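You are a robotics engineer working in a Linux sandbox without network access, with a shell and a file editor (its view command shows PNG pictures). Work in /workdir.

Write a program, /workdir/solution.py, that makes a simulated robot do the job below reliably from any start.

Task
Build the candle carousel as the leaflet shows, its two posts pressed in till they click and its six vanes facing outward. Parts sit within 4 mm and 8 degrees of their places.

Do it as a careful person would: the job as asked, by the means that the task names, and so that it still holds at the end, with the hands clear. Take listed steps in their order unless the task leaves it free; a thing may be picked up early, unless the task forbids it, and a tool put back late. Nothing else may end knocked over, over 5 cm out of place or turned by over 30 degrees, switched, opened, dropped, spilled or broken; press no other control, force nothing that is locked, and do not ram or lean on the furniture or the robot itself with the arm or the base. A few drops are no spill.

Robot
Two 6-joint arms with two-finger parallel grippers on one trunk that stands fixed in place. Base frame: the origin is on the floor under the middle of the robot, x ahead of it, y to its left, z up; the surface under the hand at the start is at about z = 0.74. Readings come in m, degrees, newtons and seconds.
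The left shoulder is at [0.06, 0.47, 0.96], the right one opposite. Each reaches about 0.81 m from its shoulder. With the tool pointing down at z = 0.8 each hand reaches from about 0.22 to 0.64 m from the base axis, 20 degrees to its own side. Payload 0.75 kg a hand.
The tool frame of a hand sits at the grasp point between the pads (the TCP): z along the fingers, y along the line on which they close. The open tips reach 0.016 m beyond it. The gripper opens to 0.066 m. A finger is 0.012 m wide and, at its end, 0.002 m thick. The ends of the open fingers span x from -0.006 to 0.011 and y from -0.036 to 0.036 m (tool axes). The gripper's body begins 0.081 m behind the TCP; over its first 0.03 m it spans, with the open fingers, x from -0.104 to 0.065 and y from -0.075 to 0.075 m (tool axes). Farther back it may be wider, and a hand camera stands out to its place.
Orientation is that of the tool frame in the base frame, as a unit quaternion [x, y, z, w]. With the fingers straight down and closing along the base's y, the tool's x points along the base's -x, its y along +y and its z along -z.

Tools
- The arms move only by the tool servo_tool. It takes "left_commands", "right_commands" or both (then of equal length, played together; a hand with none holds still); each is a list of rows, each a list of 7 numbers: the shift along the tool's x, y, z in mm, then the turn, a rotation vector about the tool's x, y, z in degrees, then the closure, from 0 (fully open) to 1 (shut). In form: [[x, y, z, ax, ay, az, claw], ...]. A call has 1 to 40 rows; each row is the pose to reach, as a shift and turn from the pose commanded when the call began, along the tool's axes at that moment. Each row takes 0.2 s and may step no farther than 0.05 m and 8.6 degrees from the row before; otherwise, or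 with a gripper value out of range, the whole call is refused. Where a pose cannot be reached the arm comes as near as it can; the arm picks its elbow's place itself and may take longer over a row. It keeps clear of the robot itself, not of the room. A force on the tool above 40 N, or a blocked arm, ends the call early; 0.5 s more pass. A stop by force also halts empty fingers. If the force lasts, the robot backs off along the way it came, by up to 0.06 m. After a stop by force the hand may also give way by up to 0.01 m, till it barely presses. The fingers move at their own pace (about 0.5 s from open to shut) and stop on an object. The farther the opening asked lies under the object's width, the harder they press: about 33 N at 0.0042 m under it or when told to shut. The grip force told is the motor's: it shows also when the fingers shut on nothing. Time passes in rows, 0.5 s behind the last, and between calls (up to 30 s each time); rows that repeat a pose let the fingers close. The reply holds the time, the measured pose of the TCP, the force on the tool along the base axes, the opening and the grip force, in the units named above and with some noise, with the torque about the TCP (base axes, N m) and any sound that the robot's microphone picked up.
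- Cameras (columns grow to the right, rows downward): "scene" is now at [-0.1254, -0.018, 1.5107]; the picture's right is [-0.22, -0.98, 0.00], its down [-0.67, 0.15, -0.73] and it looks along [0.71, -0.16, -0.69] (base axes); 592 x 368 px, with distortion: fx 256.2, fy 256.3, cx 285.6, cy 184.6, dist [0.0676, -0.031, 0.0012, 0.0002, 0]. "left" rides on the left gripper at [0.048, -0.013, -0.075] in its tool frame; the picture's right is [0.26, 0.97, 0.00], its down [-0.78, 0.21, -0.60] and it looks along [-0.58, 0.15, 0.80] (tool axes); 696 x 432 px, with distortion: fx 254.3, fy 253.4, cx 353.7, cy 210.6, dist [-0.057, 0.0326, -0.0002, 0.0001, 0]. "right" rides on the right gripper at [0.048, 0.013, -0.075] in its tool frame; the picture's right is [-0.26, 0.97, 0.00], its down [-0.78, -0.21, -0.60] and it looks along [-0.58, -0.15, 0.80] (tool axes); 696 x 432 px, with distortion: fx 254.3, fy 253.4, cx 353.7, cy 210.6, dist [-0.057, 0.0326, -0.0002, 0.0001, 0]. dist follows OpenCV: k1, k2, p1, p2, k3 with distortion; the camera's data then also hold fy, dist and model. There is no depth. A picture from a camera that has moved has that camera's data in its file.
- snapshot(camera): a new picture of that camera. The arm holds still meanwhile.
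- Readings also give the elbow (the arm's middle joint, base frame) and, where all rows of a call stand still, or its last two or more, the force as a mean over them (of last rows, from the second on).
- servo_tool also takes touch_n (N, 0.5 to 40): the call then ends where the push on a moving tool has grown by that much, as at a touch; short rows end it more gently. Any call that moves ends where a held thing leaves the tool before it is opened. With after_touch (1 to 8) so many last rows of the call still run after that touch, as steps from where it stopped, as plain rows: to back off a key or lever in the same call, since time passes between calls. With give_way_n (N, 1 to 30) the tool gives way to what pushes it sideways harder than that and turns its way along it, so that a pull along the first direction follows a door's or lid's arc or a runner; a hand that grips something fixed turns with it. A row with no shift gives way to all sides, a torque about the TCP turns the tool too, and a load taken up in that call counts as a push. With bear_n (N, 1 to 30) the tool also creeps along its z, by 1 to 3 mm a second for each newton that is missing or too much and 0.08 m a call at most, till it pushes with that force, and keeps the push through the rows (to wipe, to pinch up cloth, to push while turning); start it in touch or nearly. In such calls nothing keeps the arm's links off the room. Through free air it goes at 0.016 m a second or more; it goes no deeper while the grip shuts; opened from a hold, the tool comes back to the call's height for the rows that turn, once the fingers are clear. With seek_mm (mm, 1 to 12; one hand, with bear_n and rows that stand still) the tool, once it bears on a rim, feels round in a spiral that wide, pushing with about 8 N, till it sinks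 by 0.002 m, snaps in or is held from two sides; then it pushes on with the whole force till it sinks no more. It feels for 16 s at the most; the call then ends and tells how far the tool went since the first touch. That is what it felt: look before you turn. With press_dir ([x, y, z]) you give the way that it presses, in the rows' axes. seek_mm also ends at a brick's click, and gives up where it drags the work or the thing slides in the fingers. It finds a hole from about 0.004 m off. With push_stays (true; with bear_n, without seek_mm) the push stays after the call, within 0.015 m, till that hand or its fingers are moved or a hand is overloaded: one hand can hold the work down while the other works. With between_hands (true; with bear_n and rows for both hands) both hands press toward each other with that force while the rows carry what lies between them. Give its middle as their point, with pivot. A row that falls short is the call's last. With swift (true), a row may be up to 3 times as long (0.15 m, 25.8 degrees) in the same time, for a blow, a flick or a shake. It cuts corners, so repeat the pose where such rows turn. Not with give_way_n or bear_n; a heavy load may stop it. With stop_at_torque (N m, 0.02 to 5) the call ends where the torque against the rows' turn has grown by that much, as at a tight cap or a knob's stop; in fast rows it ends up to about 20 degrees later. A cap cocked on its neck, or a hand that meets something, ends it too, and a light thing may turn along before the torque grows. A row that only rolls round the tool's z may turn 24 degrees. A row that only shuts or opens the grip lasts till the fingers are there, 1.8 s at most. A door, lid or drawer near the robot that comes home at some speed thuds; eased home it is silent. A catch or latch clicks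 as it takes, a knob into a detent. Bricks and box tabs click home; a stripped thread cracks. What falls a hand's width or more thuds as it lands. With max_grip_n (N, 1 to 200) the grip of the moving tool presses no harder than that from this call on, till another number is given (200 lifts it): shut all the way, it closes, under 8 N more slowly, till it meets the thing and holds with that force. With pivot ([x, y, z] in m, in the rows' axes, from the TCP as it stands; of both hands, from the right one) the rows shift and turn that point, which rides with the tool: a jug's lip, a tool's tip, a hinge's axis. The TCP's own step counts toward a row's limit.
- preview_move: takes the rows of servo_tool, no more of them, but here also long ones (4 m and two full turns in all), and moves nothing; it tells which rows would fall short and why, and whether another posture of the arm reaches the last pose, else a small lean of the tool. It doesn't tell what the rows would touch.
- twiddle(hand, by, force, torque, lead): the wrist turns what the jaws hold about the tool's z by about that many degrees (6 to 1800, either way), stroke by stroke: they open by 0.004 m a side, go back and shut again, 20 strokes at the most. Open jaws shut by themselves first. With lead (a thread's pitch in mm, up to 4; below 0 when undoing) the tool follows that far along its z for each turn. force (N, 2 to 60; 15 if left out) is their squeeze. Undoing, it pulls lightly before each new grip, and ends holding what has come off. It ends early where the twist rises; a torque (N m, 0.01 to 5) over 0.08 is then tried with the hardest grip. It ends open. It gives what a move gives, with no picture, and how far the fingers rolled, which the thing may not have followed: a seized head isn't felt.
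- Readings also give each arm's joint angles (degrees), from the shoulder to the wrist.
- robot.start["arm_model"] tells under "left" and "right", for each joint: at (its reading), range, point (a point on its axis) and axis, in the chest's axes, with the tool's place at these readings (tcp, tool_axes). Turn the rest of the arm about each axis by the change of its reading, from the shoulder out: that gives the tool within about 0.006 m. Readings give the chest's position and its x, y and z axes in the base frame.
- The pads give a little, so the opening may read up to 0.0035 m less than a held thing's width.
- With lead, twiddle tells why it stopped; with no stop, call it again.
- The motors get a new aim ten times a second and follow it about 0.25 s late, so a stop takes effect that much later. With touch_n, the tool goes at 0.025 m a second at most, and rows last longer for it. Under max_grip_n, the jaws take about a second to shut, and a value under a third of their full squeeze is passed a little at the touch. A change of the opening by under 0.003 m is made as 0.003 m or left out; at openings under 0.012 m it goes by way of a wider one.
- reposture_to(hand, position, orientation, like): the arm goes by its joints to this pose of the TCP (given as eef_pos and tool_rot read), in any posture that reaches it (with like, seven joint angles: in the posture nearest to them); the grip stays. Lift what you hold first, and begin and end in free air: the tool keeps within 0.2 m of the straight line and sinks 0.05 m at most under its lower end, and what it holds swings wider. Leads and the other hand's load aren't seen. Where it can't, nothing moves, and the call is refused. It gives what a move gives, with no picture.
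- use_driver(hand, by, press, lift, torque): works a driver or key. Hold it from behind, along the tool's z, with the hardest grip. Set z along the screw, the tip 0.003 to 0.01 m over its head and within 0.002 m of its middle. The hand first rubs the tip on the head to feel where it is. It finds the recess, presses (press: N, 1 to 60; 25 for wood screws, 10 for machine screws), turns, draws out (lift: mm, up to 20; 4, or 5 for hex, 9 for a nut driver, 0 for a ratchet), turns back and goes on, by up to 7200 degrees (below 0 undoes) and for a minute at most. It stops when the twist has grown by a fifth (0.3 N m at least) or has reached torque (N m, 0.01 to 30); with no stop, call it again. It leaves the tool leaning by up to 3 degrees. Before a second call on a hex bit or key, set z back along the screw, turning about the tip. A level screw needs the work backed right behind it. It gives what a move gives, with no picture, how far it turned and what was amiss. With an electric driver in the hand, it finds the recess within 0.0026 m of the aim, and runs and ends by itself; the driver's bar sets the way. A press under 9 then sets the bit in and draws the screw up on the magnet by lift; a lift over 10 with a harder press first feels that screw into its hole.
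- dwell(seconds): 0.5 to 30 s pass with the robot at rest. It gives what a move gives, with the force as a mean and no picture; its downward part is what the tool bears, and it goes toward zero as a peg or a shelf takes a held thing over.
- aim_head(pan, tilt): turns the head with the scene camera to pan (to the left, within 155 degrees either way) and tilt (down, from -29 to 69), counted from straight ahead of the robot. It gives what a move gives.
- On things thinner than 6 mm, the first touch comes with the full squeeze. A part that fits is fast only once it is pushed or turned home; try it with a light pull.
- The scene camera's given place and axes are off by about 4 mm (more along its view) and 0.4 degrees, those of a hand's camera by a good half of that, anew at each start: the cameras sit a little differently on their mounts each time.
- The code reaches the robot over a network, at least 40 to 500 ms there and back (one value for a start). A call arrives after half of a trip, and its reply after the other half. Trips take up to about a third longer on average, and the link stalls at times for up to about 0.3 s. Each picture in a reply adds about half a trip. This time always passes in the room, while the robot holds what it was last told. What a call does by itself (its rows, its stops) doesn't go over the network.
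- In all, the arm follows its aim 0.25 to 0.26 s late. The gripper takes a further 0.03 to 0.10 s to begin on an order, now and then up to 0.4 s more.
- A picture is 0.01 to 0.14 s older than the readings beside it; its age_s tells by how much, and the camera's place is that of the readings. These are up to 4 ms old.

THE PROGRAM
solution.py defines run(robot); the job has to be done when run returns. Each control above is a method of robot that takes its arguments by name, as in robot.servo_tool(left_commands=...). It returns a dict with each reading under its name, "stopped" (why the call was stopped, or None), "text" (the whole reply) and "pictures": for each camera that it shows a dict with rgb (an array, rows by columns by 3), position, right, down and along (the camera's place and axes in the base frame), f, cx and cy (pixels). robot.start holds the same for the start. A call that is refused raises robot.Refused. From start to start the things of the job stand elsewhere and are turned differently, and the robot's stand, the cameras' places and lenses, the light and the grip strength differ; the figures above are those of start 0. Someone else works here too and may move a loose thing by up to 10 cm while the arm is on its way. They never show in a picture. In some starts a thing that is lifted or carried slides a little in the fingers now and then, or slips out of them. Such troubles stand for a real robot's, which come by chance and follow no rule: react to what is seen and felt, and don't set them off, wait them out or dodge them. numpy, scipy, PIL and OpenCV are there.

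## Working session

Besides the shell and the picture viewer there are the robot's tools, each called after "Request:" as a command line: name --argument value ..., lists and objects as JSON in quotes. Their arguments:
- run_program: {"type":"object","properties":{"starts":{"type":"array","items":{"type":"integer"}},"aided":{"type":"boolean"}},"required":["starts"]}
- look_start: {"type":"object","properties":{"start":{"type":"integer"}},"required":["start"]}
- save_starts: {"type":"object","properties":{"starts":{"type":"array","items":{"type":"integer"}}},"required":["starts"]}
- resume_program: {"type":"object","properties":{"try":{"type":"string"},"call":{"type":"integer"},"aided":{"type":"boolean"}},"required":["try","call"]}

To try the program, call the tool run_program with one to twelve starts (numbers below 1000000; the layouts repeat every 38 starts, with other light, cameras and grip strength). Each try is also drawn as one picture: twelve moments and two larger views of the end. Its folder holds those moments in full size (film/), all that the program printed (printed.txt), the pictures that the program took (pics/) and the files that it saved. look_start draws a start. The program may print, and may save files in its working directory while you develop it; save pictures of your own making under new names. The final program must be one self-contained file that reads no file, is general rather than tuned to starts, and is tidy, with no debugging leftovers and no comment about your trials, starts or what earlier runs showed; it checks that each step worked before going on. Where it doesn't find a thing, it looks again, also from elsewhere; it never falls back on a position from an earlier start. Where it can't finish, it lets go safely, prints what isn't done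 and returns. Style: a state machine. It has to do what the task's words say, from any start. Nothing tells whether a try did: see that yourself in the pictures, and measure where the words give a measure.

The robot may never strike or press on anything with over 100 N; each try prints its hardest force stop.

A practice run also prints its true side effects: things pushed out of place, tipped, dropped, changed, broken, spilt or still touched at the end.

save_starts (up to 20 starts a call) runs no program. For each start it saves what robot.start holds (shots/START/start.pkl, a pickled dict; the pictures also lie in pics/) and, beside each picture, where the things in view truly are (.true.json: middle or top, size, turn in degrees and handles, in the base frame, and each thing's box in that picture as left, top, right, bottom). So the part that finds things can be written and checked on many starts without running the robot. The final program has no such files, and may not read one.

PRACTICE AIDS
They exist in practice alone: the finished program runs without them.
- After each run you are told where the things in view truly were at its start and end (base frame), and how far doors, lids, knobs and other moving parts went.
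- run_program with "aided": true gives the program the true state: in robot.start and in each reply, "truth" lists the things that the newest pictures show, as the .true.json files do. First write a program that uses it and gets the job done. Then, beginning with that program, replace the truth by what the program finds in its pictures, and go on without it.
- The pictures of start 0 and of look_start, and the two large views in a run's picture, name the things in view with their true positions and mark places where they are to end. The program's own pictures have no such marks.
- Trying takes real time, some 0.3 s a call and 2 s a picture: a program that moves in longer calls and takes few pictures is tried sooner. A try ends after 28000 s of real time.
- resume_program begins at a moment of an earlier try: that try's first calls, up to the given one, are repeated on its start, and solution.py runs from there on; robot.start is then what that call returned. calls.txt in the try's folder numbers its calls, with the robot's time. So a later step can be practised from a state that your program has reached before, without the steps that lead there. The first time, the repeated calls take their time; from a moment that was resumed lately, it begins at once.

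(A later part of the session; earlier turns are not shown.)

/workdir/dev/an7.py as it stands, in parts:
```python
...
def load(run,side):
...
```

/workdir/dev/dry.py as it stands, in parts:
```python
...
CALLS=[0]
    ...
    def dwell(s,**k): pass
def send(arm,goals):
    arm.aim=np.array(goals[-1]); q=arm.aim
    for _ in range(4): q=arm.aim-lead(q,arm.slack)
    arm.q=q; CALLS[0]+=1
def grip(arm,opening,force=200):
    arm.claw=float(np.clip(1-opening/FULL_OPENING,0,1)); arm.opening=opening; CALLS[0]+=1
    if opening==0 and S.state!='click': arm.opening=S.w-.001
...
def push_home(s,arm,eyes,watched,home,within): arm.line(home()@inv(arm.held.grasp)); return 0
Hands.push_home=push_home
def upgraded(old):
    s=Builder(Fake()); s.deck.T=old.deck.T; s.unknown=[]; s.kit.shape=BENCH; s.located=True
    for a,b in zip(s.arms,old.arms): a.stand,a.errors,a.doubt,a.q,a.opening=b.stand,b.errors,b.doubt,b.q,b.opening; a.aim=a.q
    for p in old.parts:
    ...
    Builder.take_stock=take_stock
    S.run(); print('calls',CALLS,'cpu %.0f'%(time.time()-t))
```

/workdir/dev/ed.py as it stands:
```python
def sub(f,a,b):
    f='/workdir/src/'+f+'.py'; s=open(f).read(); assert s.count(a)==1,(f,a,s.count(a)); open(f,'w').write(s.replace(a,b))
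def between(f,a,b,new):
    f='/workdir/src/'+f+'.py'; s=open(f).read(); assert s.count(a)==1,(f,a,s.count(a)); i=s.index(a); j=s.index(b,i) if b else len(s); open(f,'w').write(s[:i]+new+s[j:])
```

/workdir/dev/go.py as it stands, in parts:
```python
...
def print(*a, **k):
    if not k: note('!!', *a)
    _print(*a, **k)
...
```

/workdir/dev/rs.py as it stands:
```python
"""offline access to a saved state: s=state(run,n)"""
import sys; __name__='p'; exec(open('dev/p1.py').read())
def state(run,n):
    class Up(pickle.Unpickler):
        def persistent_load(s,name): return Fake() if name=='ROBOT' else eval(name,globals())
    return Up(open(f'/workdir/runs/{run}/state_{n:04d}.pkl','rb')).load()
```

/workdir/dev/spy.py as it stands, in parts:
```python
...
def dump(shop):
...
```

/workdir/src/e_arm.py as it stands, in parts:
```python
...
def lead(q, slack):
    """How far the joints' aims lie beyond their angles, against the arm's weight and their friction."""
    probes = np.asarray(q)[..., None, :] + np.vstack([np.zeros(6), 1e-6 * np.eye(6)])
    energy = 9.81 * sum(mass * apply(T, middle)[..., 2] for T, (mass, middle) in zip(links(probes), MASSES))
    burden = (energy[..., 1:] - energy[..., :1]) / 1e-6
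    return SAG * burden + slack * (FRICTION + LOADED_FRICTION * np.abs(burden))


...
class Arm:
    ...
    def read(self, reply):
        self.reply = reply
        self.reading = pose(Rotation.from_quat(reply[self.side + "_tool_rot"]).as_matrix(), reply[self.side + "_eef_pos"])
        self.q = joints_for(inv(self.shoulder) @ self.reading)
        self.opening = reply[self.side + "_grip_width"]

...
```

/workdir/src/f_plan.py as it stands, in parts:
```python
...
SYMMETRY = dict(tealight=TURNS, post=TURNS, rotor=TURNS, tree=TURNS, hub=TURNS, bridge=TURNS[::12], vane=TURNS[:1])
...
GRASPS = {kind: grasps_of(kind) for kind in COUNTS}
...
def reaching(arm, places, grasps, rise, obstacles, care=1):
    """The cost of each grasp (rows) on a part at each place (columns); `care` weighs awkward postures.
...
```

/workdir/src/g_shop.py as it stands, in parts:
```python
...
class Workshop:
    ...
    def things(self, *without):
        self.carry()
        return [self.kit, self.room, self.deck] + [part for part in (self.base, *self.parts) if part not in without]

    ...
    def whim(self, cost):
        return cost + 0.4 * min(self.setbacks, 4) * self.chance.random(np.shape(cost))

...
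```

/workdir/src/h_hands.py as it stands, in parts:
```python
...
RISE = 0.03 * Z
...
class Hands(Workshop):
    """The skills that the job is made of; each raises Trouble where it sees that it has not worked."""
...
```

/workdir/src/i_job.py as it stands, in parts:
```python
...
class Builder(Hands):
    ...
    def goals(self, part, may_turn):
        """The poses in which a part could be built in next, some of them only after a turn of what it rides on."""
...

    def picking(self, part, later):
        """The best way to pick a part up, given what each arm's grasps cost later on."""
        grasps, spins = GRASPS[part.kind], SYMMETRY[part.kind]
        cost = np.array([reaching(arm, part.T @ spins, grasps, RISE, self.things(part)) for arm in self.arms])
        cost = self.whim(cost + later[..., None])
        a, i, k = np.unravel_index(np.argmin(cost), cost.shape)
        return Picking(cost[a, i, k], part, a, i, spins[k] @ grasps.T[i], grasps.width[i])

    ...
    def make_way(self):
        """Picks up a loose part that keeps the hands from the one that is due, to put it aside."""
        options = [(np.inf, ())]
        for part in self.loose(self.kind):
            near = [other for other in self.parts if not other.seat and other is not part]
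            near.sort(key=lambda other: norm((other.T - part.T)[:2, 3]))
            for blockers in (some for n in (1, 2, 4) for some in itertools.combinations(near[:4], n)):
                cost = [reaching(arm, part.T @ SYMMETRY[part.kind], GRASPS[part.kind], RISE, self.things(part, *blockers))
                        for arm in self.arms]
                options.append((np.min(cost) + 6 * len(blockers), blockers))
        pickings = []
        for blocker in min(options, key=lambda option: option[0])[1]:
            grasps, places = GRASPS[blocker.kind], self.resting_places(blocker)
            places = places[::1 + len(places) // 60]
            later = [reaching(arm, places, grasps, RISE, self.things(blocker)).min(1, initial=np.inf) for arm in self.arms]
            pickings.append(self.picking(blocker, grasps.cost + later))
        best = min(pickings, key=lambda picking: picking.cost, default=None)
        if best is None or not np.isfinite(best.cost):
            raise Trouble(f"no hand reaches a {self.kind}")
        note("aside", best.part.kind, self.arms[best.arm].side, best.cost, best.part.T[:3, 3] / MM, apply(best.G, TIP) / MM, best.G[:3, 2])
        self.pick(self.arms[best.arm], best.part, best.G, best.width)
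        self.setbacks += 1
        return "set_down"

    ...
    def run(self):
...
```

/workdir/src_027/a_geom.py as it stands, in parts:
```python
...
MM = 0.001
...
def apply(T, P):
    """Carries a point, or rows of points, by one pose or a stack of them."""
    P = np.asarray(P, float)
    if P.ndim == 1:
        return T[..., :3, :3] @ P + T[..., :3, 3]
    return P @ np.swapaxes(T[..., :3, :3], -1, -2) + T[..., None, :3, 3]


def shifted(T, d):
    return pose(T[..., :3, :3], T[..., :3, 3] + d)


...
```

```bash
cd /workdir; python - <<'E'
s=open('dev/dry.py').read()
a=s.index('def send(arm'); b=s.index('def grip(')
s=s[:a]+'''def send(arm,goals):
    q=arm.q
    for aim in goals:
        for _ in range(3): q=np.clip(q,aim-lead(q,1),aim-lead(q,-1))
    arm.aim=np.array(goals[-1]); arm.q=q; CALLS[0]+=1
'''+s[b:]
s=s.replace("S.run(); print","S.run(); pickle.dump([(p.kind,p.T) for p in S.parts],open('/tmp/dry.pkl','wb')); print")
s=s.replace("Hands.push_home=push_home","""Hands.push_home=push_home
def confirm(s,part,*a):
    if s.state=='set_down': print('laid',(apply(part.T,part.shape.middle)/MM).round(),part.T[:3,2].round(1),end=' ')
Hands.confirm=confirm""")
open('dev/dry.py','w').write(s)
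E
export OMP_NUM_THREADS=1; (timeout 560 python dev/dry.py 027_start9 43 > /tmp/a.txt 2>&1 &  timeout 560 python dev/dry.py 027_start0 43 > /tmp/b.txt 2>&1; wait); cat /tmp/a.txt /tmp/b.txt | cut -c1-260 | grep . | uniq; python -c "
import pickle,numpy as np
print([(k,np.rint(T[:3,3]*1000).astype(int).tolist()) for k,T in pickle.load(open('/tmp/dry.pkl','rb'))][:0])"
```

```text
tealight r 0.3 [0 0 9] [ 0. -0. -1.] d0.0/inf 
tealight l 1.9 [0 0 9] [ 0.2  0.4 -0.9] d0.1/inf 
tealight l 40.1 [0 0 7] [-0. -0. -1.] dinf/inf laid [-155.  105.    7.] [-0.  0.  1.] 
tealight r 0.6 [0 0 9] [ 0.   0.2 -1. ] d0.1/inf 
tealight l inf [1 0 9] [-0.1 -0.8 -0.6] aside post left 2.2062820069076414 [100.43 320.48   3.98] [-0.   -5.91 83.96] [-0.   -0.98 -0.17] laid [-140.  105.    7.] [-0.4  0.9 -0. ] 
tealight l inf [1 0 9] [-0.1 -0.8 -0.6] aside post left 2.4556458336833016 [100.65 269.92   3.35] [-0.  -5.2 57. ] [-0.   -0.87 -0.5 ] laid [-140.  270.    6.] [ 0.5 -0.9 -0. ] 
tealight l 41.0 [1 2 8] [ 0.5 -0.4 -0.8] dinf/inf laid [-155.   15.    6.] [-0.  0.  1.] 
tealight r 1.8 [0 0 9] [ 0.3 -0.1 -0.9] d0.2/inf 
post l inf [ 0  0 41] [ 0.5 -0.9 -0. ] make_way: no hand reaches a post
calls [165] cpu 51
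tealight r 0.3 [0 0 9] [ 0. -0. -1.] d0.0/inf 
tealight r 0.5 [0 0 9] [ 0.1  0.1 -1. ] d0.0/inf 
tealight l 3.2 [-1  0  9] [-0.   0.7 -0.7] d1.9/inf 
tealight l 40.0 [0 0 7] [-0.  0. -1.] dinf/inf laid [-155.   60.    7.] [-0.  0.  1.] 
tealight r 1.0 [0 0 9] [ 0.1  0.3 -0.9] d0.2/inf 
post l 0.1 [ 1 -1 79] [ 0.2 -0.2 -0.9] d0.0/inf press 0.4 
post l 4.0 [  4   4 102] [ 0.6  0.6 -0.5] d3.0/inf press 0.0 
rotor l 2.9 [ 1  4 80] [ 0.   0.6 -0.8] d1.9/inf 
tree l 4.3 [ 2 -1 33] [ 0.4 -0.2 -0.9] rev 59*1 r rotor 0.3 
tree l 0.8 [ 2 -1 33] [ 0.4 -0.2 -0.9] d0.4/inf 
tree l 5.7 [ 2 -1 33] [ 0.4 -0.3 -0.9] rev -150*1 r rotor 3.7 
tree l 0.6 [ 2 -1 33] [ 0.4 -0.3 -0.9] d0.2/inf rev -74*1 r rotor 0.4 
bridge r 1.0 [0 1 2] [ 0.   0.3 -1. ] d0.7/inf 
hub l 2.0 [ 2  3 21] [ 0.6  0.5 -0.7] d0.8/inf 
vane l 0.8 [ 0 -2 29] [ 0.4 -0.2 -0.9] d0.0/inf 
vane r 1.2 [ 0  0 30] [-0.   0.3 -0.9] d0.1/inf 
vane r 4.5 [49  2 27] [ 0.1  0.5 -0.9] dinf/3.6 d0.3/inf 
vane r 6.2 [0 3 8] [-0.2 -0.  -1. ] dinf/4.6 d1.3/inf 
vane r 8.5 [51  2 27] [ 0.3 -0.6 -0.8] dinf/7.3 dinf/3.5 d0.3/inf 
missing vane
calls [524] cpu 90
[]
```

```bash
cd /workdir; cat > /tmp/e.py <<'E'
exec(open('/workdir/dev/ed.py').read())
sub('i_job','''        cost = np.array([reaching(arm, part.T @ spins, grasps, RISE, self.things(part)) for arm in self.arms])
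        cost = self.whim(cost + later[..., None])''','''        cost = self.whim(self.taking(part) + later[..., None])''')
sub('i_job','''    def picking(self, part, later):''','''    def taking(self, part, *without):
        """The cost of each arm's grasps on a loose part, at each of its like turns; the fingers may brush the mat."""
        places, obstacles = shifted(part.T, 1.5 * MM * Z) @ SYMMETRY[part.kind], self.things(part, *without)
        return np.array([reaching(arm, places, GRASPS[part.kind], RISE, obstacles) for arm in self.arms])

    def picking(self, part, later):''')
sub('i_job','''                cost = [reaching(arm, part.T @ SYMMETRY[part.kind], GRASPS[part.kind], RISE, self.things(part, *blockers))
                        for arm in self.arms]
                options.append((np.min(cost) + 6 * len(blockers), blockers))''','''                options.append((self.taking(part, *blockers).min() + 6 * len(blockers), blockers))''')
E
python /tmp/e.py; export OMP_NUM_THREADS=1; (timeout 560 python dev/dry.py 027_start9 43 > /tmp/a.txt 2>&1 &  timeout 560 python dev/dry.py 027_start10 43 163 289 > /tmp/b.txt 2>&1; wait); cat /tmp/a.txt /tmp/b.txt | cut -c1-260 | grep . | uniq
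```

```text
tealight r 0.3 [0 0 9] [ 0. -0. -1.] d0.0/inf 
tealight l 1.9 [0 0 9] [ 0.2  0.4 -0.9] d0.1/inf 
tealight l 40.1 [0 0 7] [-0. -0. -1.] dinf/inf laid [-155.  105.    7.] [-0.  0.  1.] 
tealight r 0.6 [0 0 9] [ 0.   0.2 -1. ] d0.1/inf 
tealight l inf [1 0 9] [-0.1 -0.8 -0.6] aside post left 2.2060464934478308 [100.43 320.48   3.98] [-0.   -5.91 83.96] [-0.   -0.98 -0.17] laid [-140.  105.    7.] [-0.4  0.9 -0. ] 
tealight l inf [1 0 9] [-0.1 -0.8 -0.6] aside post left 2.4528439168306964 [100.65 269.92   3.35] [-0.  -5.2 57. ] [-0.   -0.87 -0.5 ] laid [-140.  270.    6.] [ 0.5 -0.9 -0. ] 
tealight l 40.9 [1 2 8] [ 0.5 -0.4 -0.8] dinf/inf laid [-155.   15.    6.] [-0.  0.  1.] 
tealight r 1.8 [0 0 9] [ 0.3 -0.1 -0.9] d0.2/inf 
post l 4.1 [ 0 -6 34] [ 0.1 -0.2 -1. ] dinf/3.1 d0.0/inf press 0.4 
post l 4.3 [ 0 -6 34] [-0.1  0.2 -1. ] dinf/3.1 d0.0/inf press 0.0 
rotor l 5.1 [-3 -4 82] [-0.4 -0.8 -0.5] d2.7/inf 
tree l 4.5 [ 3 -1 33] [ 0.6 -0.2 -0.8] rev 59*1 r rotor 0.3 
tree l 0.9 [ 3 -1 33] [ 0.6 -0.2 -0.8] d0.2/inf 
tree l 6.8 [ 2 -3 33] [ 0.3 -0.6 -0.8] rev 180*1 r rotor 1.2 
tree l 1.1 [ 2 -3 33] [ 0.3 -0.6 -0.8] d0.2/inf rev -60*1 r rotor 0.3 
bridge r 0.6 [0 1 2] [ 0.   0.3 -1. ] d0.2/inf 
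hub r 0.2 [ 2  0 20] [ 0.3  0.4 -0.9] d0.1/inf 
vane r 0.2 [ 2  0 23] [ 0.1  0.  -1. ] d0.0/inf 
vane r 0.6 [ 0  0 23] [-0.1  0.1 -1. ] d0.3/inf 
vane r 1.2 [ 0 -2 29] [-0.5 -0.1 -0.9] d0.5/inf 
vane r 4.9 [49  2 27] [-0.3  0.4 -0.9] dinf/4.2 d0.8/inf 
vane r 7.6 [50  3 27] [ 0.2  0.4 -0.9] rev 29*1 r hub 0.2 
vane r 4.6 [50  3 27] [ 0.2  0.4 -0.9] dinf/3.9 d0.8/inf 
vane r 8.1 [48  2 27] [-0.1 -0.6 -0.8] dinf/7.3 dinf/3.5 d0.0/inf rev 29*1 r vane 1.2 The carousel is built.
calls [664] cpu 115
tealight r 0.3 [0 0 9] [ 0. -0. -1.] d0.0/inf 
tealight r 0.5 [0 0 9] [ 0.1  0.1 -1. ] d0.0/inf 
tealight r 0.9 [0 0 9] [ 0.2  0.3 -0.9] d0.0/inf 
tealight l inf [1 0 9] [ 0.8  0.  -0.6] aside rotor left 1.3342307879586677 [189.39 310.14  -0.38] [ 1.93 -3.34 80.4 ] [ 0.32 -0.56 -0.77] laid [-140.  150.   74.] [-0.1 -0.3  0.9] 
tealight l inf [1 0 9] [ 0.8  0.  -0.6] aside post left 2.6957658209848305 [100.66 320.35   3.62] [-0.   -5.91 83.96] [-0.   -0.98 -0.17] laid [-140.  300.    7.] [-0.3  1.  -0. ] 
tealight l 43.1 [ 0 -1  9] [ 0.4 -0.7 -0.6] dinf/inf laid [-140.   75.    6.] [-0.  0.  1.] 
tealight r 1.7 [0 0 9] [-0.3  0.1 -0.9] d0.1/inf 
post l 0.8 [ 4  0 55] [ 0.6  0.  -0.8] d0.2/inf press 0.2 
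post l 4.1 [ 0 -6 36] [-0.   0.2 -1. ] dinf/3.1 d0.0/inf press 0.0 
rotor r 0.2 [ 0  0 79] [ 0.1  0.3 -0.9] d0.2/inf 
tree l 7.4 [ 4 -1 34] [ 0.7 -0.2 -0.7] rev 59*1 r rotor 0.1 
tree l 3.8 [ 4 -1 34] [ 0.7 -0.2 -0.7] d2.8/inf 
tree l 9.5 [ 4  0 34] [ 0.9 -0.  -0.5] rev 150*1 r rotor 0.4 
tree l 4.3 [ 4  0 34] [ 0.9 -0.  -0.5] d2.6/inf rev -30*1 r rotor 0.0 
bridge r 0.4 [0 0 2] [ 0. -0. -1.] d0.2/inf 
hub r 2.7 [ 3 -2 21] [ 0.7  0.2 -0.6] d1.1/inf 
vane r 0.8 [ 0  0 30] [-0.2 -0.1 -1. ] d0.1/inf 
vane r 2.6 [ 0  0 30] [ 0.6 -0.2 -0.8] d0.2/inf 
vane r 3.5 [ 0 -1 31] [-0.2 -0.6 -0.8] d1.9/inf 
vane r 8.7 [0 3 8] [ 0.2 -0.2 -1. ] dinf/7.1 dinf/3.2 d0.0/inf 
vane r 8.8 [ 0  0 32] [ 0.4 -0.5 -0.8] rev 59*1 r hub 1.2 
vane r 5.7 [ 0  0 32] [ 0.4 -0.5 -0.8] d3.2/6.9 
vane r 8.7 [32  3 27] [ 0.2  0.5 -0.9] dinf/7.4 dinf/3.4 d0.3/inf The carousel is built.
calls [621] cpu 108
```

```bash
cd /workdir; ls; ls dev; wc -l src/*; cat dev/cfg.py; cat dev/build.py; ls runs 2>/dev/null | tail -5
```

```text
dev
dump.py
dump2.py
pics
runs
shots
solution.py
src
src_027
start0
G.json
an1.py
an2.py
an3.py
an4.py
an5.py
an6.py
an7.py
an8.py
an9.py
b1.py
ba.py
base0.py
bodies.pkl
build.py
c1.py
c2.py
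c3.py
c4.py
c5.py
c6.py
c7.py
cfg.py
dry.py
e1.py
e2.py
e3.py
e4.py
e5.py
e6.py
e7.py
ed.py
found0.pkl
found1.pkl
found3.pkl
g1.py
g2.py
g3.py
g4.py
g5.py
go.py
gr1.py
gr2.py
gr_T.pkl
k1.py
k2.py
k3.py
k4.py
kin0.py
lf.py
lib.py
lib2.py
lp.py
models0.py
mont.py
nv.py
ov.py
p1.py
p2.py
p3.py
p4.py
p5.py
pk.py
plot.py
rect0.py
rs.py
sf.py
sf1.py
sf2.py
sf3.py
show.py
spy.py
t1.py
t2.py
t3.py
views.pkl
x.py
z1.py
z2.py
z3.py
z4.py
    95 src/a_geom.py
   152 src/b_shape.py
   169 src/c_models.py
   219 src/d_view.py
   179 src/dd_find.py
   248 src/e_arm.py
   195 src/f_plan.py
   286 src/g_shop.py
   373 src/h_hands.py
   449 src/i_job.py
  2365 total
FROM = None
STOP = lambda shop: shop.setbacks > 5
def PREP(shop): pass
import sys,glob
s=''.join(open(f).read().rstrip('\n')+'\n\n\n' for f in sorted(glob.glob('/workdir/src/[a-z]*_*.py'))).rstrip('\n')+'\n'
for a in sys.argv[1:]: s+='\n\n'+open(f'/workdir/dev/{a}.py').read()
open('/workdir/solution.py','w').write(s); compile(s,'s','exec'); print(len(s.splitlines()),'lines')
027_start10
027_start19
027_start2
027_start31
027_start9
```

```bash
cd /workdir; cat src/i_job.py
```

```text
# ----------------------------------------------------------------------------- the job

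# A place in the carousel: the kind of part, what it rides on, its pose there and how deep it goes in.
Seat = collections.namedtuple("Seat", "number kind parent T depth")
Goal = collections.namedtuple("Goal", "T cost obstacles spin")
Picking = collections.namedtuple("Picking", "cost part arm grasp G width")
FOOT = np.vstack([TURNS[::4, :3, 0] * r + Z * z for r, z in ((5, 1), (5, 9), (14, 6))]) * MM  # points round a part's foot
MOST_SETBACKS = 16  # in one step
MOST_STATES = 600   # in the whole job


def seats():
    """The carousel's places, in the leaflet's order."""
    places = [("tealight", "base", (*at, 12), 0, 5) for at in RECESSES]
    places += [("post", "base", (*at, 5.3), 0, 11.7) for at in POST_HOLES[::-1]]
    places += [("rotor", "base", (0, 0, 3), 90, 14)]
    places += [("tree", "rotor", (*at, DISC_TOP - 6.2), 0, 6.2) for at in TREE_HOLES]
    places += [("bridge", "base", (0, 0, 123), 0, 10.8), ("hub", "base", (0, 0, 143), 90, 19)]
    places += [("vane", "hub", turn(Z, spin * DEG) @ (VANE_RING, 0, HUB_TOP - 15.1), spin, 15.1) for spin in range(0, 360, 60)]
    return [Seat(n, kind, parent, pose(turn(Z, spin * DEG), np.array(at) * MM), depth * MM)
            for n, (kind, parent, at, spin, depth) in enumerate(places)]


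SEATS = seats()


def top_of(part):
    return apply(part.T, Z * part.shape.high[2])


class Builder(Hands):
    """The state machine: each state is a method that gives the next one."""

    def __init__(self, robot):
        super().__init__(robot)
        self.located = False
        self.kind = None    # of the leaflet's step at hand
        self.target = None  # the seat that the held part is to go in, and its turn there
        self.turnings = collections.Counter()
        self.inspections = 0
        self.state, self.states = "choose", 0

    def built(self, kind):
        return [part for part in self.parts if part.kind == kind and part.seat]

    def loose(self, kind):
        return [part for part in self.parts if part.kind == kind and not part.seat]

    def open_seats(self, kind):
        taken = [part.seat.number for part in self.built(kind)]
        return [seat for seat in SEATS if seat.kind == kind and seat.number not in taken]

    def parent_of(self, seat):
        return self.base if seat.parent == "base" else self.built(seat.parent)[0]

    def home(self, seat):
        return self.parent_of(seat).T @ seat.T

    def holder(self):
        return next((arm for arm in self.arms if arm.held), None)

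    def askew(self, kind, T):
        """How far the rotor or the hub is turned from the way the leaflet shows it."""
        return wrapped(yaw_of(T) - yaw_of(self.base.T) - 90 * DEG, PERIODS[kind])

    def drift(self, part):
        """How far the hub stands beside the base's axis, as it does when the posts lean."""
        return (part.T - self.base.T)[:3, 3] * [1, 1, 0] * (part.kind == "hub")

    def crooked(self):
        """The rotor or the hub, if it bears all its parts and is worth setting straight."""
        return next((part for kind, riding in (("rotor", "tree"), ("hub", "vane")) for part in self.built(kind)
                     if (abs(self.askew(kind, part.T)) > 4 * DEG or norm(self.drift(part)) > 3 * MM)
                     and not self.open_seats(riding) and self.turnings[kind] < 5), None)

    def sits(self, part, seat):
        """Whether a part lies in a seat, but for a turn that leaves it looking the same."""
        off = gap(inv(self.home(seat)) @ part.T, np.eye(4))
        if norm(off[:3]) < 0.02: note("  seated", part.kind, off / U)
        above = 7 * MM if part.kind == "post" else 2.8 * MM
        beside = 7 * MM if part.kind in ("bridge", "hub") else 4.5 * MM
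        tilt = angle(part.T[:3, 2], self.home(seat)[:3, 2])
        turned = norm(off[3:]) if part.kind == "vane" else 0
        return norm(off[:2]) < beside and -4 * MM < off[2] < above and tilt < 7 * DEG and turned < 20 * DEG

    def settle(self, part):
        """Counts a part as built in, if it lies in an open seat."""
        for seat in self.open_seats(part.kind):
            if (seat.parent == "base" or self.built(seat.parent)) and self.sits(part, seat):
                part.seat, part.parent, part.failures = seat, self.parent_of(seat), 0
                part.local = inv(part.parent.T) @ part.T
                return True
        return False

    def likely(self, kind):
        """The poses at which a lost part of a kind is looked for first."""
        last = [part.T for part in self.lost if part.kind == kind]
        return last + [self.home(seat) for seat in self.open_seats(kind)
                       if last and (seat.parent == "base" or self.built(seat.parent))]

    def start_afresh(self):
        self.setbacks = 0
        for arm in self.arms:
            arm.mishaps = []

    def pegs(self, bridge):
        """The pose in which the tilted bridge just meets a post, first with its lower end and then with the other."""
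        holes = np.c_[POST_HOLES, (0, 0)] * MM
        tops = np.array(sorted(map(top_of, self.built("post")), key=lambda top: -top @ bridge.T[:3, 1]))
        levels = (apply(bridge.T, holes) - tops)[:, 2]
        lower = np.argmin(levels)
        k = lower if levels[lower] > -2.5 * MM else 1 - lower
        along = unit((tops[0] - tops[1]) * [1, 1, 0])
        R = np.array([np.cross(along, Z), along, Z]).T @ turn(X, (4 if lower else -4) * DEG)
        return pose(R, tops[k] - R @ holes[k]), holes[k]

    def goals(self, part, may_turn):
        """The poses in which a part could be built in next, some of them only after a turn of what it rides on."""
        vacant, like = self.open_seats(part.kind), SYMMETRY[part.kind]
        parent, found = self.parent_of(vacant[0]), []
        for seat in vacant:
            for spin in np.arange(-150, 181, 30) * DEG if may_turn and parent.kind in PERIODS else [0.0]:
                if spin and abs(spin) > PERIODS[parent.kind] / 2 + 31 * DEG and len(vacant) > 1:
                    continue
                T, obstacles = self.home(seat) @ like, self.things(part)
                cost = 1.5 * (np.abs(self.askew(part.kind, T)) > 10 * DEG) if part.kind in PERIODS else np.zeros(len(T))
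                if spin:
                    turned, members = about(parent.T[:3, 3], turn(parent.T[:3, 2], spin)), [parent, *self.riders(parent)]
                    obstacles = self.things(part, *members) + [Body(body.shape, turned @ body.T) for body in members]
                    T, cost = turned @ T, cost + 2 + abs(spin) + 0.5 * (abs(self.askew(parent.kind, turned @ parent.T)) > 0.2)
                found.append((seat, Goal(T, cost, obstacles, spin)))
        return found

    def endings(self, arm, grasps, goals, short=0.0):
        """The cost of each grasp (rows) for each pose of each goal (columns)."""
        return np.hstack([reaching(arm, shifted(goal.T, short * Z), grasps, Z * (seat.depth + 0.02), goal.obstacles, 1.8)
                          + goal.cost for seat, goal in goals])

    def prospects(self, kind, goals):
        """For each arm and grasp, the least cost of getting the part built in, and the goal where it then goes."""
        grasps, pairs = GRASPS[kind], pairings(kind)[0].min(2)
        firm = Grasp(*(values[grasps.firm] for values in grasps))
        cost, where = np.full((2, len(grasps.T)), np.inf), np.zeros((2, len(grasps.T)), int)
        for a, arm in enumerate(self.arms):
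            endings = self.whim(self.endings(arm, firm, goals))
            cost[a, grasps.firm], where[a, grasps.firm] = endings.min(1), endings.argmin(1) // len(SYMMETRY[kind])
        cost += grasps.cost
        for _ in range(3):
            passed = HANDOVER + grasps.cost[:, None] + pairs + cost[::-1, None]
            better = passed.min(2) < cost
            where = np.where(better, np.take_along_axis(where[::-1], passed.argmin(2), 1), where)
            cost = np.minimum(cost, passed.min(2))
        return cost, where

    def taking(self, part, *without):
        """The cost of each arm's grasps on a loose part, at each of its like turns; the fingers may brush the mat."""
        places, obstacles = shifted(part.T, 1.5 * MM * Z) @ SYMMETRY[part.kind], self.things(part, *without)
        return np.array([reaching(arm, places, GRASPS[part.kind], RISE, obstacles) for arm in self.arms])

    def picking(self, part, later):
        """The best way to pick a part up, given what each arm's grasps cost later on."""
        grasps, spins = GRASPS[part.kind], SYMMETRY[part.kind]
        cost = self.whim(self.taking(part) + later[..., None])
        a, i, k = np.unravel_index(np.argmin(cost), cost.shape)
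        return Picking(cost[a, i, k], part, a, i, spins[k] @ grasps.T[i], grasps.width[i])

    # ------------------------------------------------------------------------- the states

    def choose(self):
        """Finds what is to be done next."""
        self.carry()
        self.kind = next((kind for kind in COUNTS if self.open_seats(kind)), None)
        if not self.located:
            return "look_round"
        if self.holder():
            return "deliver" if self.holder().held.kind == self.kind else "set_down"
        if self.lost:
            return "seek"
        if not all(post.clicked for post in self.built("post")):
            return "click"
        if self.crooked():
            return "align"
        if self.kind is None:
            return "inspect"
        return "fetch" if self.loose(self.kind) else "take_stock"

    def look_round(self):
        for arm in self.arms:
            arm.follow([arm.rest])
        for pan, tilt in ((0, 52), (-10, 46), (10, 56)):
            self.robot.aim_head(pan=pan, tilt=tilt)
            self.located = self.find_kit()
            if self.located:
                return "choose"
        raise Trouble("the mat with the base is not in sight")

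    def take_stock(self):
        """Looks over the whole bench for the parts that are not known."""
        views, spots = [], grid((0.24, 0.04), (0.42, 0.04), (0, 1))
        spots = spots[LEAFLET.distance(spots + Z * 0.015, 0.01) > 0]
        for count, distances in ((9, (0.22, 0.27)), (4, (0.18, 0.24))):
            for arm in self.arms:
                self.park(arm.other)
                self.reopen(arm, FULL_OPENING)
                self.tour(arm, spots[spots[:, 1] * SHOULDERS[arm.side][1] > -0.01] + Z * 0.015, distances, count, views)
            kinds = sorted(COUNTS, key=lambda kind: kind not in ("post", "tree", "bridge"))
            if all([self.search(kind, views, spots, self.likely(kind)) for kind in kinds]):
                break
        note([(p.kind, np.rint(p.T[:3, 3] / MM).tolist()) for p in self.parts])
        self.unknown, self.lost, self.kit.shape = [], [], BENCH
        for part in self.loose(self.kind):
            self.settle(part)
        if self.open_seats(self.kind) and not self.loose(self.kind):
            raise Trouble(f"a {self.kind} is not found")
        return "choose"

    def seek(self):
        """Looks for a lost part round where it was last seen, and else all over the bench."""
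        lost = self.lost[-1]
        near = apply(lost.T, lost.shape.middle) * [1, 1, 0]
        views, spots = [], near + grid((0.12, 0.04), (0.12, 0.04), (0, 1))
        for arm in sorted(self.arms, key=lambda arm: norm(arm.stand[:3, 3] - near)):
            self.park(arm.other)
            self.reopen(arm, FULL_OPENING)
            self.tour(arm, spots + Z * 0.015, (0.18, 0.24), 4, views)
            self.survey(views, self.built("rotor") + self.built("hub"))
            if self.search(lost.kind, views, spots, self.likely(lost.kind)):
                note("  found", self.parts[-1].T[:3, 3] / MM, self.parts[-1].T[:3, 2], lost.T[:3, 3] / MM)
                self.lost.pop()
                self.settle(self.parts[-1])
                return "choose"
        return "take_stock"

    def fetch(self):
        """Picks up the part that is easiest to build in, or first turns what it is to ride on."""
        parts = self.loose(self.kind)
        parts = [part for part in parts if norm((part.T - self.base.T)[:2, 3]) < 0.09] or parts
        goals = self.goals(parts[0], may_turn=True)
        later, where = self.prospects(self.kind, goals)
        later = np.minimum(later, 40 + GRASPS[self.kind].cost)
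        best = min((self.picking(part, later) for part in parts), key=lambda picking: picking.cost)
        note("fetch", self.kind, self.arms[best.arm].side, best.cost, best.part.T[:3, 3] / MM, apply(best.G, TIP) / MM, best.G[:3, 2], (best.part.T @ best.G)[:3, 2])
        if not np.isfinite(best.cost):
            return "make_way"
        seat, goal = goals[where[best.arm, best.grasp]]
        if goal.spin and best.cost < 40:
            self.revolve(self.parent_of(seat), goal.spin)
            return "choose"
        self.pick(self.arms[best.arm], best.part, best.G, best.width)
        return "deliver"

    def make_way(self):
        """Picks up a loose part that keeps the hands from the one that is due, to put it aside."""
        options = [(np.inf, ())]
        for part in self.loose(self.kind):
            near = [other for other in self.parts if not other.seat and other is not part]
            near.sort(key=lambda other: norm((other.T - part.T)[:2, 3]))
            for blockers in (some for n in (1, 2, 4) for some in itertools.combinations(near[:4], n)):
                options.append((self.taking(part, *blockers).min() + 6 * len(blockers), blockers))
        pickings = []
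        for blocker in min(options, key=lambda option: option[0])[1]:
            grasps, places = GRASPS[blocker.kind], self.resting_places(blocker)
            places = places[::1 + len(places) // 60]
            later = [reaching(arm, places, grasps, RISE, self.things(blocker)).min(1, initial=np.inf) for arm in self.arms]
            pickings.append(self.picking(blocker, grasps.cost + later))
        best = min(pickings, key=lambda picking: picking.cost, default=None)
        if best is None or not np.isfinite(best.cost):
            raise Trouble(f"no hand reaches a {self.kind}")
        note("aside", best.part.kind, self.arms[best.arm].side, best.cost, best.part.T[:3, 3] / MM, apply(best.G, TIP) / MM, best.G[:3, 2])
        self.pick(self.arms[best.arm], best.part, best.G, best.width)
        self.setbacks += 1
        return "set_down"

    def set_down(self):
        if not self.lay_down(self.holder()):
            self.shed(self.holder())
        return "choose"

    def deliver(self):
        """Builds the held part in, or else passes it to the other hand, or else puts it down."""
        arm = self.holder()
        part, grasps = arm.held, GRASPS[arm.held.kind]
        goals, held = self.goals(part, may_turn=False), one_grasp(inv(part.grasp), part.width)
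        direct = self.whim(self.endings(arm, held, goals, 2 * MM)[0])
        direct += np.inf if part.width < 0.005 or part.failures > 1 else 0
        others = pairings(part.kind)[1][None] @ grasps.T[:, None]
        passed = np.full(others.shape[:2], np.inf)
        if direct.min() > HANDOVER and part.kind != "tealight":
            later = self.prospects(part.kind, goals)[0][self.arms.index(arm.other)]
            passed = self.whim(HANDOVER + later[:, None] + meeting(held.T[0], part.width, others, grasps.width[:, None]))
        note("deliver", direct.min(), passed.min())
        if min(direct.min(), passed.min()) > 30:
            self.setbacks += 1
            return "set_down"
        if passed.min() < direct.min():
            i, k = np.unravel_index(np.argmin(passed), passed.shape)
            self.hand_over(arm, others[i, k], grasps.width[i])
            return "deliver"
        n, k = divmod(np.argmin(direct), len(SYMMETRY[part.kind]))
        self.target = goals[n][0], SYMMETRY[part.kind][k]
        return "build_in"

    def build_in(self):
        """Brings the held part over its place, threads it in, lets go and sees that it sits."""
        arm, (seat, spin) = self.holder(), self.target
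        part, parent, clicks = arm.held, self.parent_of(seat), self.clicks()
        watched = [parent] if parent.kind in PERIODS else self.built("rotor")

        def home():
            return self.home(seat) @ spin

        def mouth():
            if part.kind in ("bridge", "hub"):
                return pose(home()[:3, :3], top_of(self.built("rotor")[0])), np.zeros(3)
            return home() @ pose(p=Z * seat.depth), np.zeros(3)

        arm.venture = home() @ inv(part.grasp)
        part.failures += 1
        self.park(arm.other)
        self.travel(arm, arm.solve(mouth()[0] @ pose(p=Z * 0.025) @ inv(part.grasp)))
        arm.line(mouth()[0] @ pose(p=Z * 0.012) @ inv(part.grasp))
        arm.relax()
        marks = apply(mouth()[0], np.vstack([FOOT, np.array(COLOURS[part.kind][1]) * MM]))
        if part.kind == "bridge":
            marks = np.vstack([marks] + [top_of(post) + FOOT[::3] for post in self.built("post")])
        eyes = self.watch(arm, marks, hand_bodies(arm.venture, arm.opening + PLAY))
        self.measure(arm, eyes, watched)
        note("  above", eyes[-1].side, *self.slid)
        self.enter(arm, eyes, watched, mouth)
        if part.kind == "bridge":
            watched = self.built("post")
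            arm.line(shifted(self.pegs(part)[0], Z * 0.008) @ inv(part.grasp), speed=0.1)
            arm.relax()
            self.measure(arm, eyes, watched)
            self.enter(arm, eyes, watched, lambda: self.pegs(part))
        above = self.push_home(arm, eyes, watched, home, (3 if part.kind == "post" else 1.3) * MM)
        if above > max(seat.depth - 7 * MM, 2.8 * MM):
            raise Trouble(f"a {part.kind} sticks on its way in")
        self.let_go(arm, part.width, part)
        part.clicked = self.clicks() > clicks
        self.confirm(part, [self.shoot(eye) for eye in eyes], watched)
        if not self.settle(part):
            raise Trouble(f"a {part.kind} does not sit in its place")
        self.start_afresh()
        return "choose"

    def click(self):
        """Presses a post home. One that stays silent under the full force twice stands upside down."""
        post = next(post for post in self.built("post") if not post.clicked)
        self.press(post)
        if not post.clicked:
            if post.failures > 1:
                post.T, post.seat, post.parent = pose(post.T[:3, :3] @ turn(X, np.pi), top_of(post)), None, None
            raise Trouble("a post did not click")
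        self.start_afresh()
        return "choose"

    def align(self):
        """Sets the rotor or the hub the way the leaflet shows it."""
        part = self.crooked()
        self.turnings[part.kind] += 1
        self.revolve(part, -self.askew(part.kind, part.T), -self.drift(part))
        return "choose"

    def inspect(self):
        """Looks at the finished carousel from all round; what has come out of its place is built in again."""
        views, spinning = [], self.built("rotor") + self.built("hub")
        for arm in self.arms:
            self.park(arm.other)
            self.reopen(arm, FULL_OPENING)
            for kind in ("tree", "vane"):
                marks = np.array([apply(part.T, Z * 0.025) for part in self.built(kind)])
                q = self.vantage(arm, marks, views[-1].T[:3, 3] if views else marks.mean(0) + Z)
                if q is not None:
                    self.travel(arm, q)
                    views.append(self.shoot(arm))
        self.survey(views, spinning)
        self.inspections += 1
        for part in [part for kind in ("tealight", "tree", "vane") for part in self.built(kind)]:
            self.confirm(part, views)
            if not self.sits(part, part.seat):
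                part.seat = part.parent = None
        self.carry()
        done = not self.crooked() and not self.undone()
        note("inspected", [(p.kind, (p.T[:3, 3] / MM).round(1).tolist(), round(yaw_of(p.T) / DEG, 1)) for p in (self.base, *spinning)])
        return "wind_up" if done or self.inspections > 2 else "choose"

    def undone(self):
        missing = [f"{kind} ({len(self.open_seats(kind))} missing)" for kind in COUNTS if self.open_seats(kind)]
        return missing + ["post (no click)" for post in self.built("post") if not post.clicked]

    def mend(self):
        """Gets the hands clear after a trouble, and sees whether a held part is still there."""
        for arm in self.arms:
            arm.relax()
            if arm.held:
                self.check_grip(arm)
            elif arm.claw == 1 and arm.opening > 0.5 * MM:
                arm.grip(arm.opening + PLAY)
        for arm in sorted(self.arms, key=lambda arm: arm.held is not None):
            with contextlib.suppress(Trouble):
                if arm.held and clearance(arm.held.shape, arm.held.T[None], self.things(arm.held), 0.01)[0] < 4 * MM:
                    self.lift(arm, 0.01)
            with contextlib.suppress(Trouble):
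                self.retreat(arm)
        arm = self.holder()
        return "examine" if arm and not self.made_out(arm, [self.shoot(arm)]) else "choose"

    def examine(self):
        """Looks at a doubtfully held part in the open, with both cameras."""
        arm = self.holder()
        self.park(arm.other)
        self.park(arm)
        eyes = self.watch(arm, apply(arm.tool(), TIP) + 3 * FOOT - 0.015 * Z)
        if not self.made_out(arm, [self.shoot(eye) for eye in eyes]):
            self.shed(arm)
        return "choose"

    def wind_up(self):
        """Puts down what is held, takes the hands away and tells what is not done."""
            self.mend()
        for _ in range(3):
                if self.holder():
                    self.set_down()
        for arm in self.arms:
                self.park(arm)
        print("Not done: " + ", ".join(self.undone()) if self.undone() else "The carousel is built.")
        return None

    def run(self):
        while self.state:
            self.states += 1
            for arm in self.arms:
                arm.venture = None
            try:
                self.state = getattr(self, self.state)()
            except Exception as trouble:
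                if not isinstance(trouble, Trouble): note(traceback.format_exc())
                print(f"{self.state}: {trouble}")
                for arm in self.arms:
                    arm.mishaps += [] if arm.venture is None else [arm.venture]
                self.setbacks += 1
                self.state = "mend"
            if self.state and (self.setbacks > MOST_SETBACKS or self.states > MOST_STATES):
                self.state = "wind_up"
            checkpoint(self)
```

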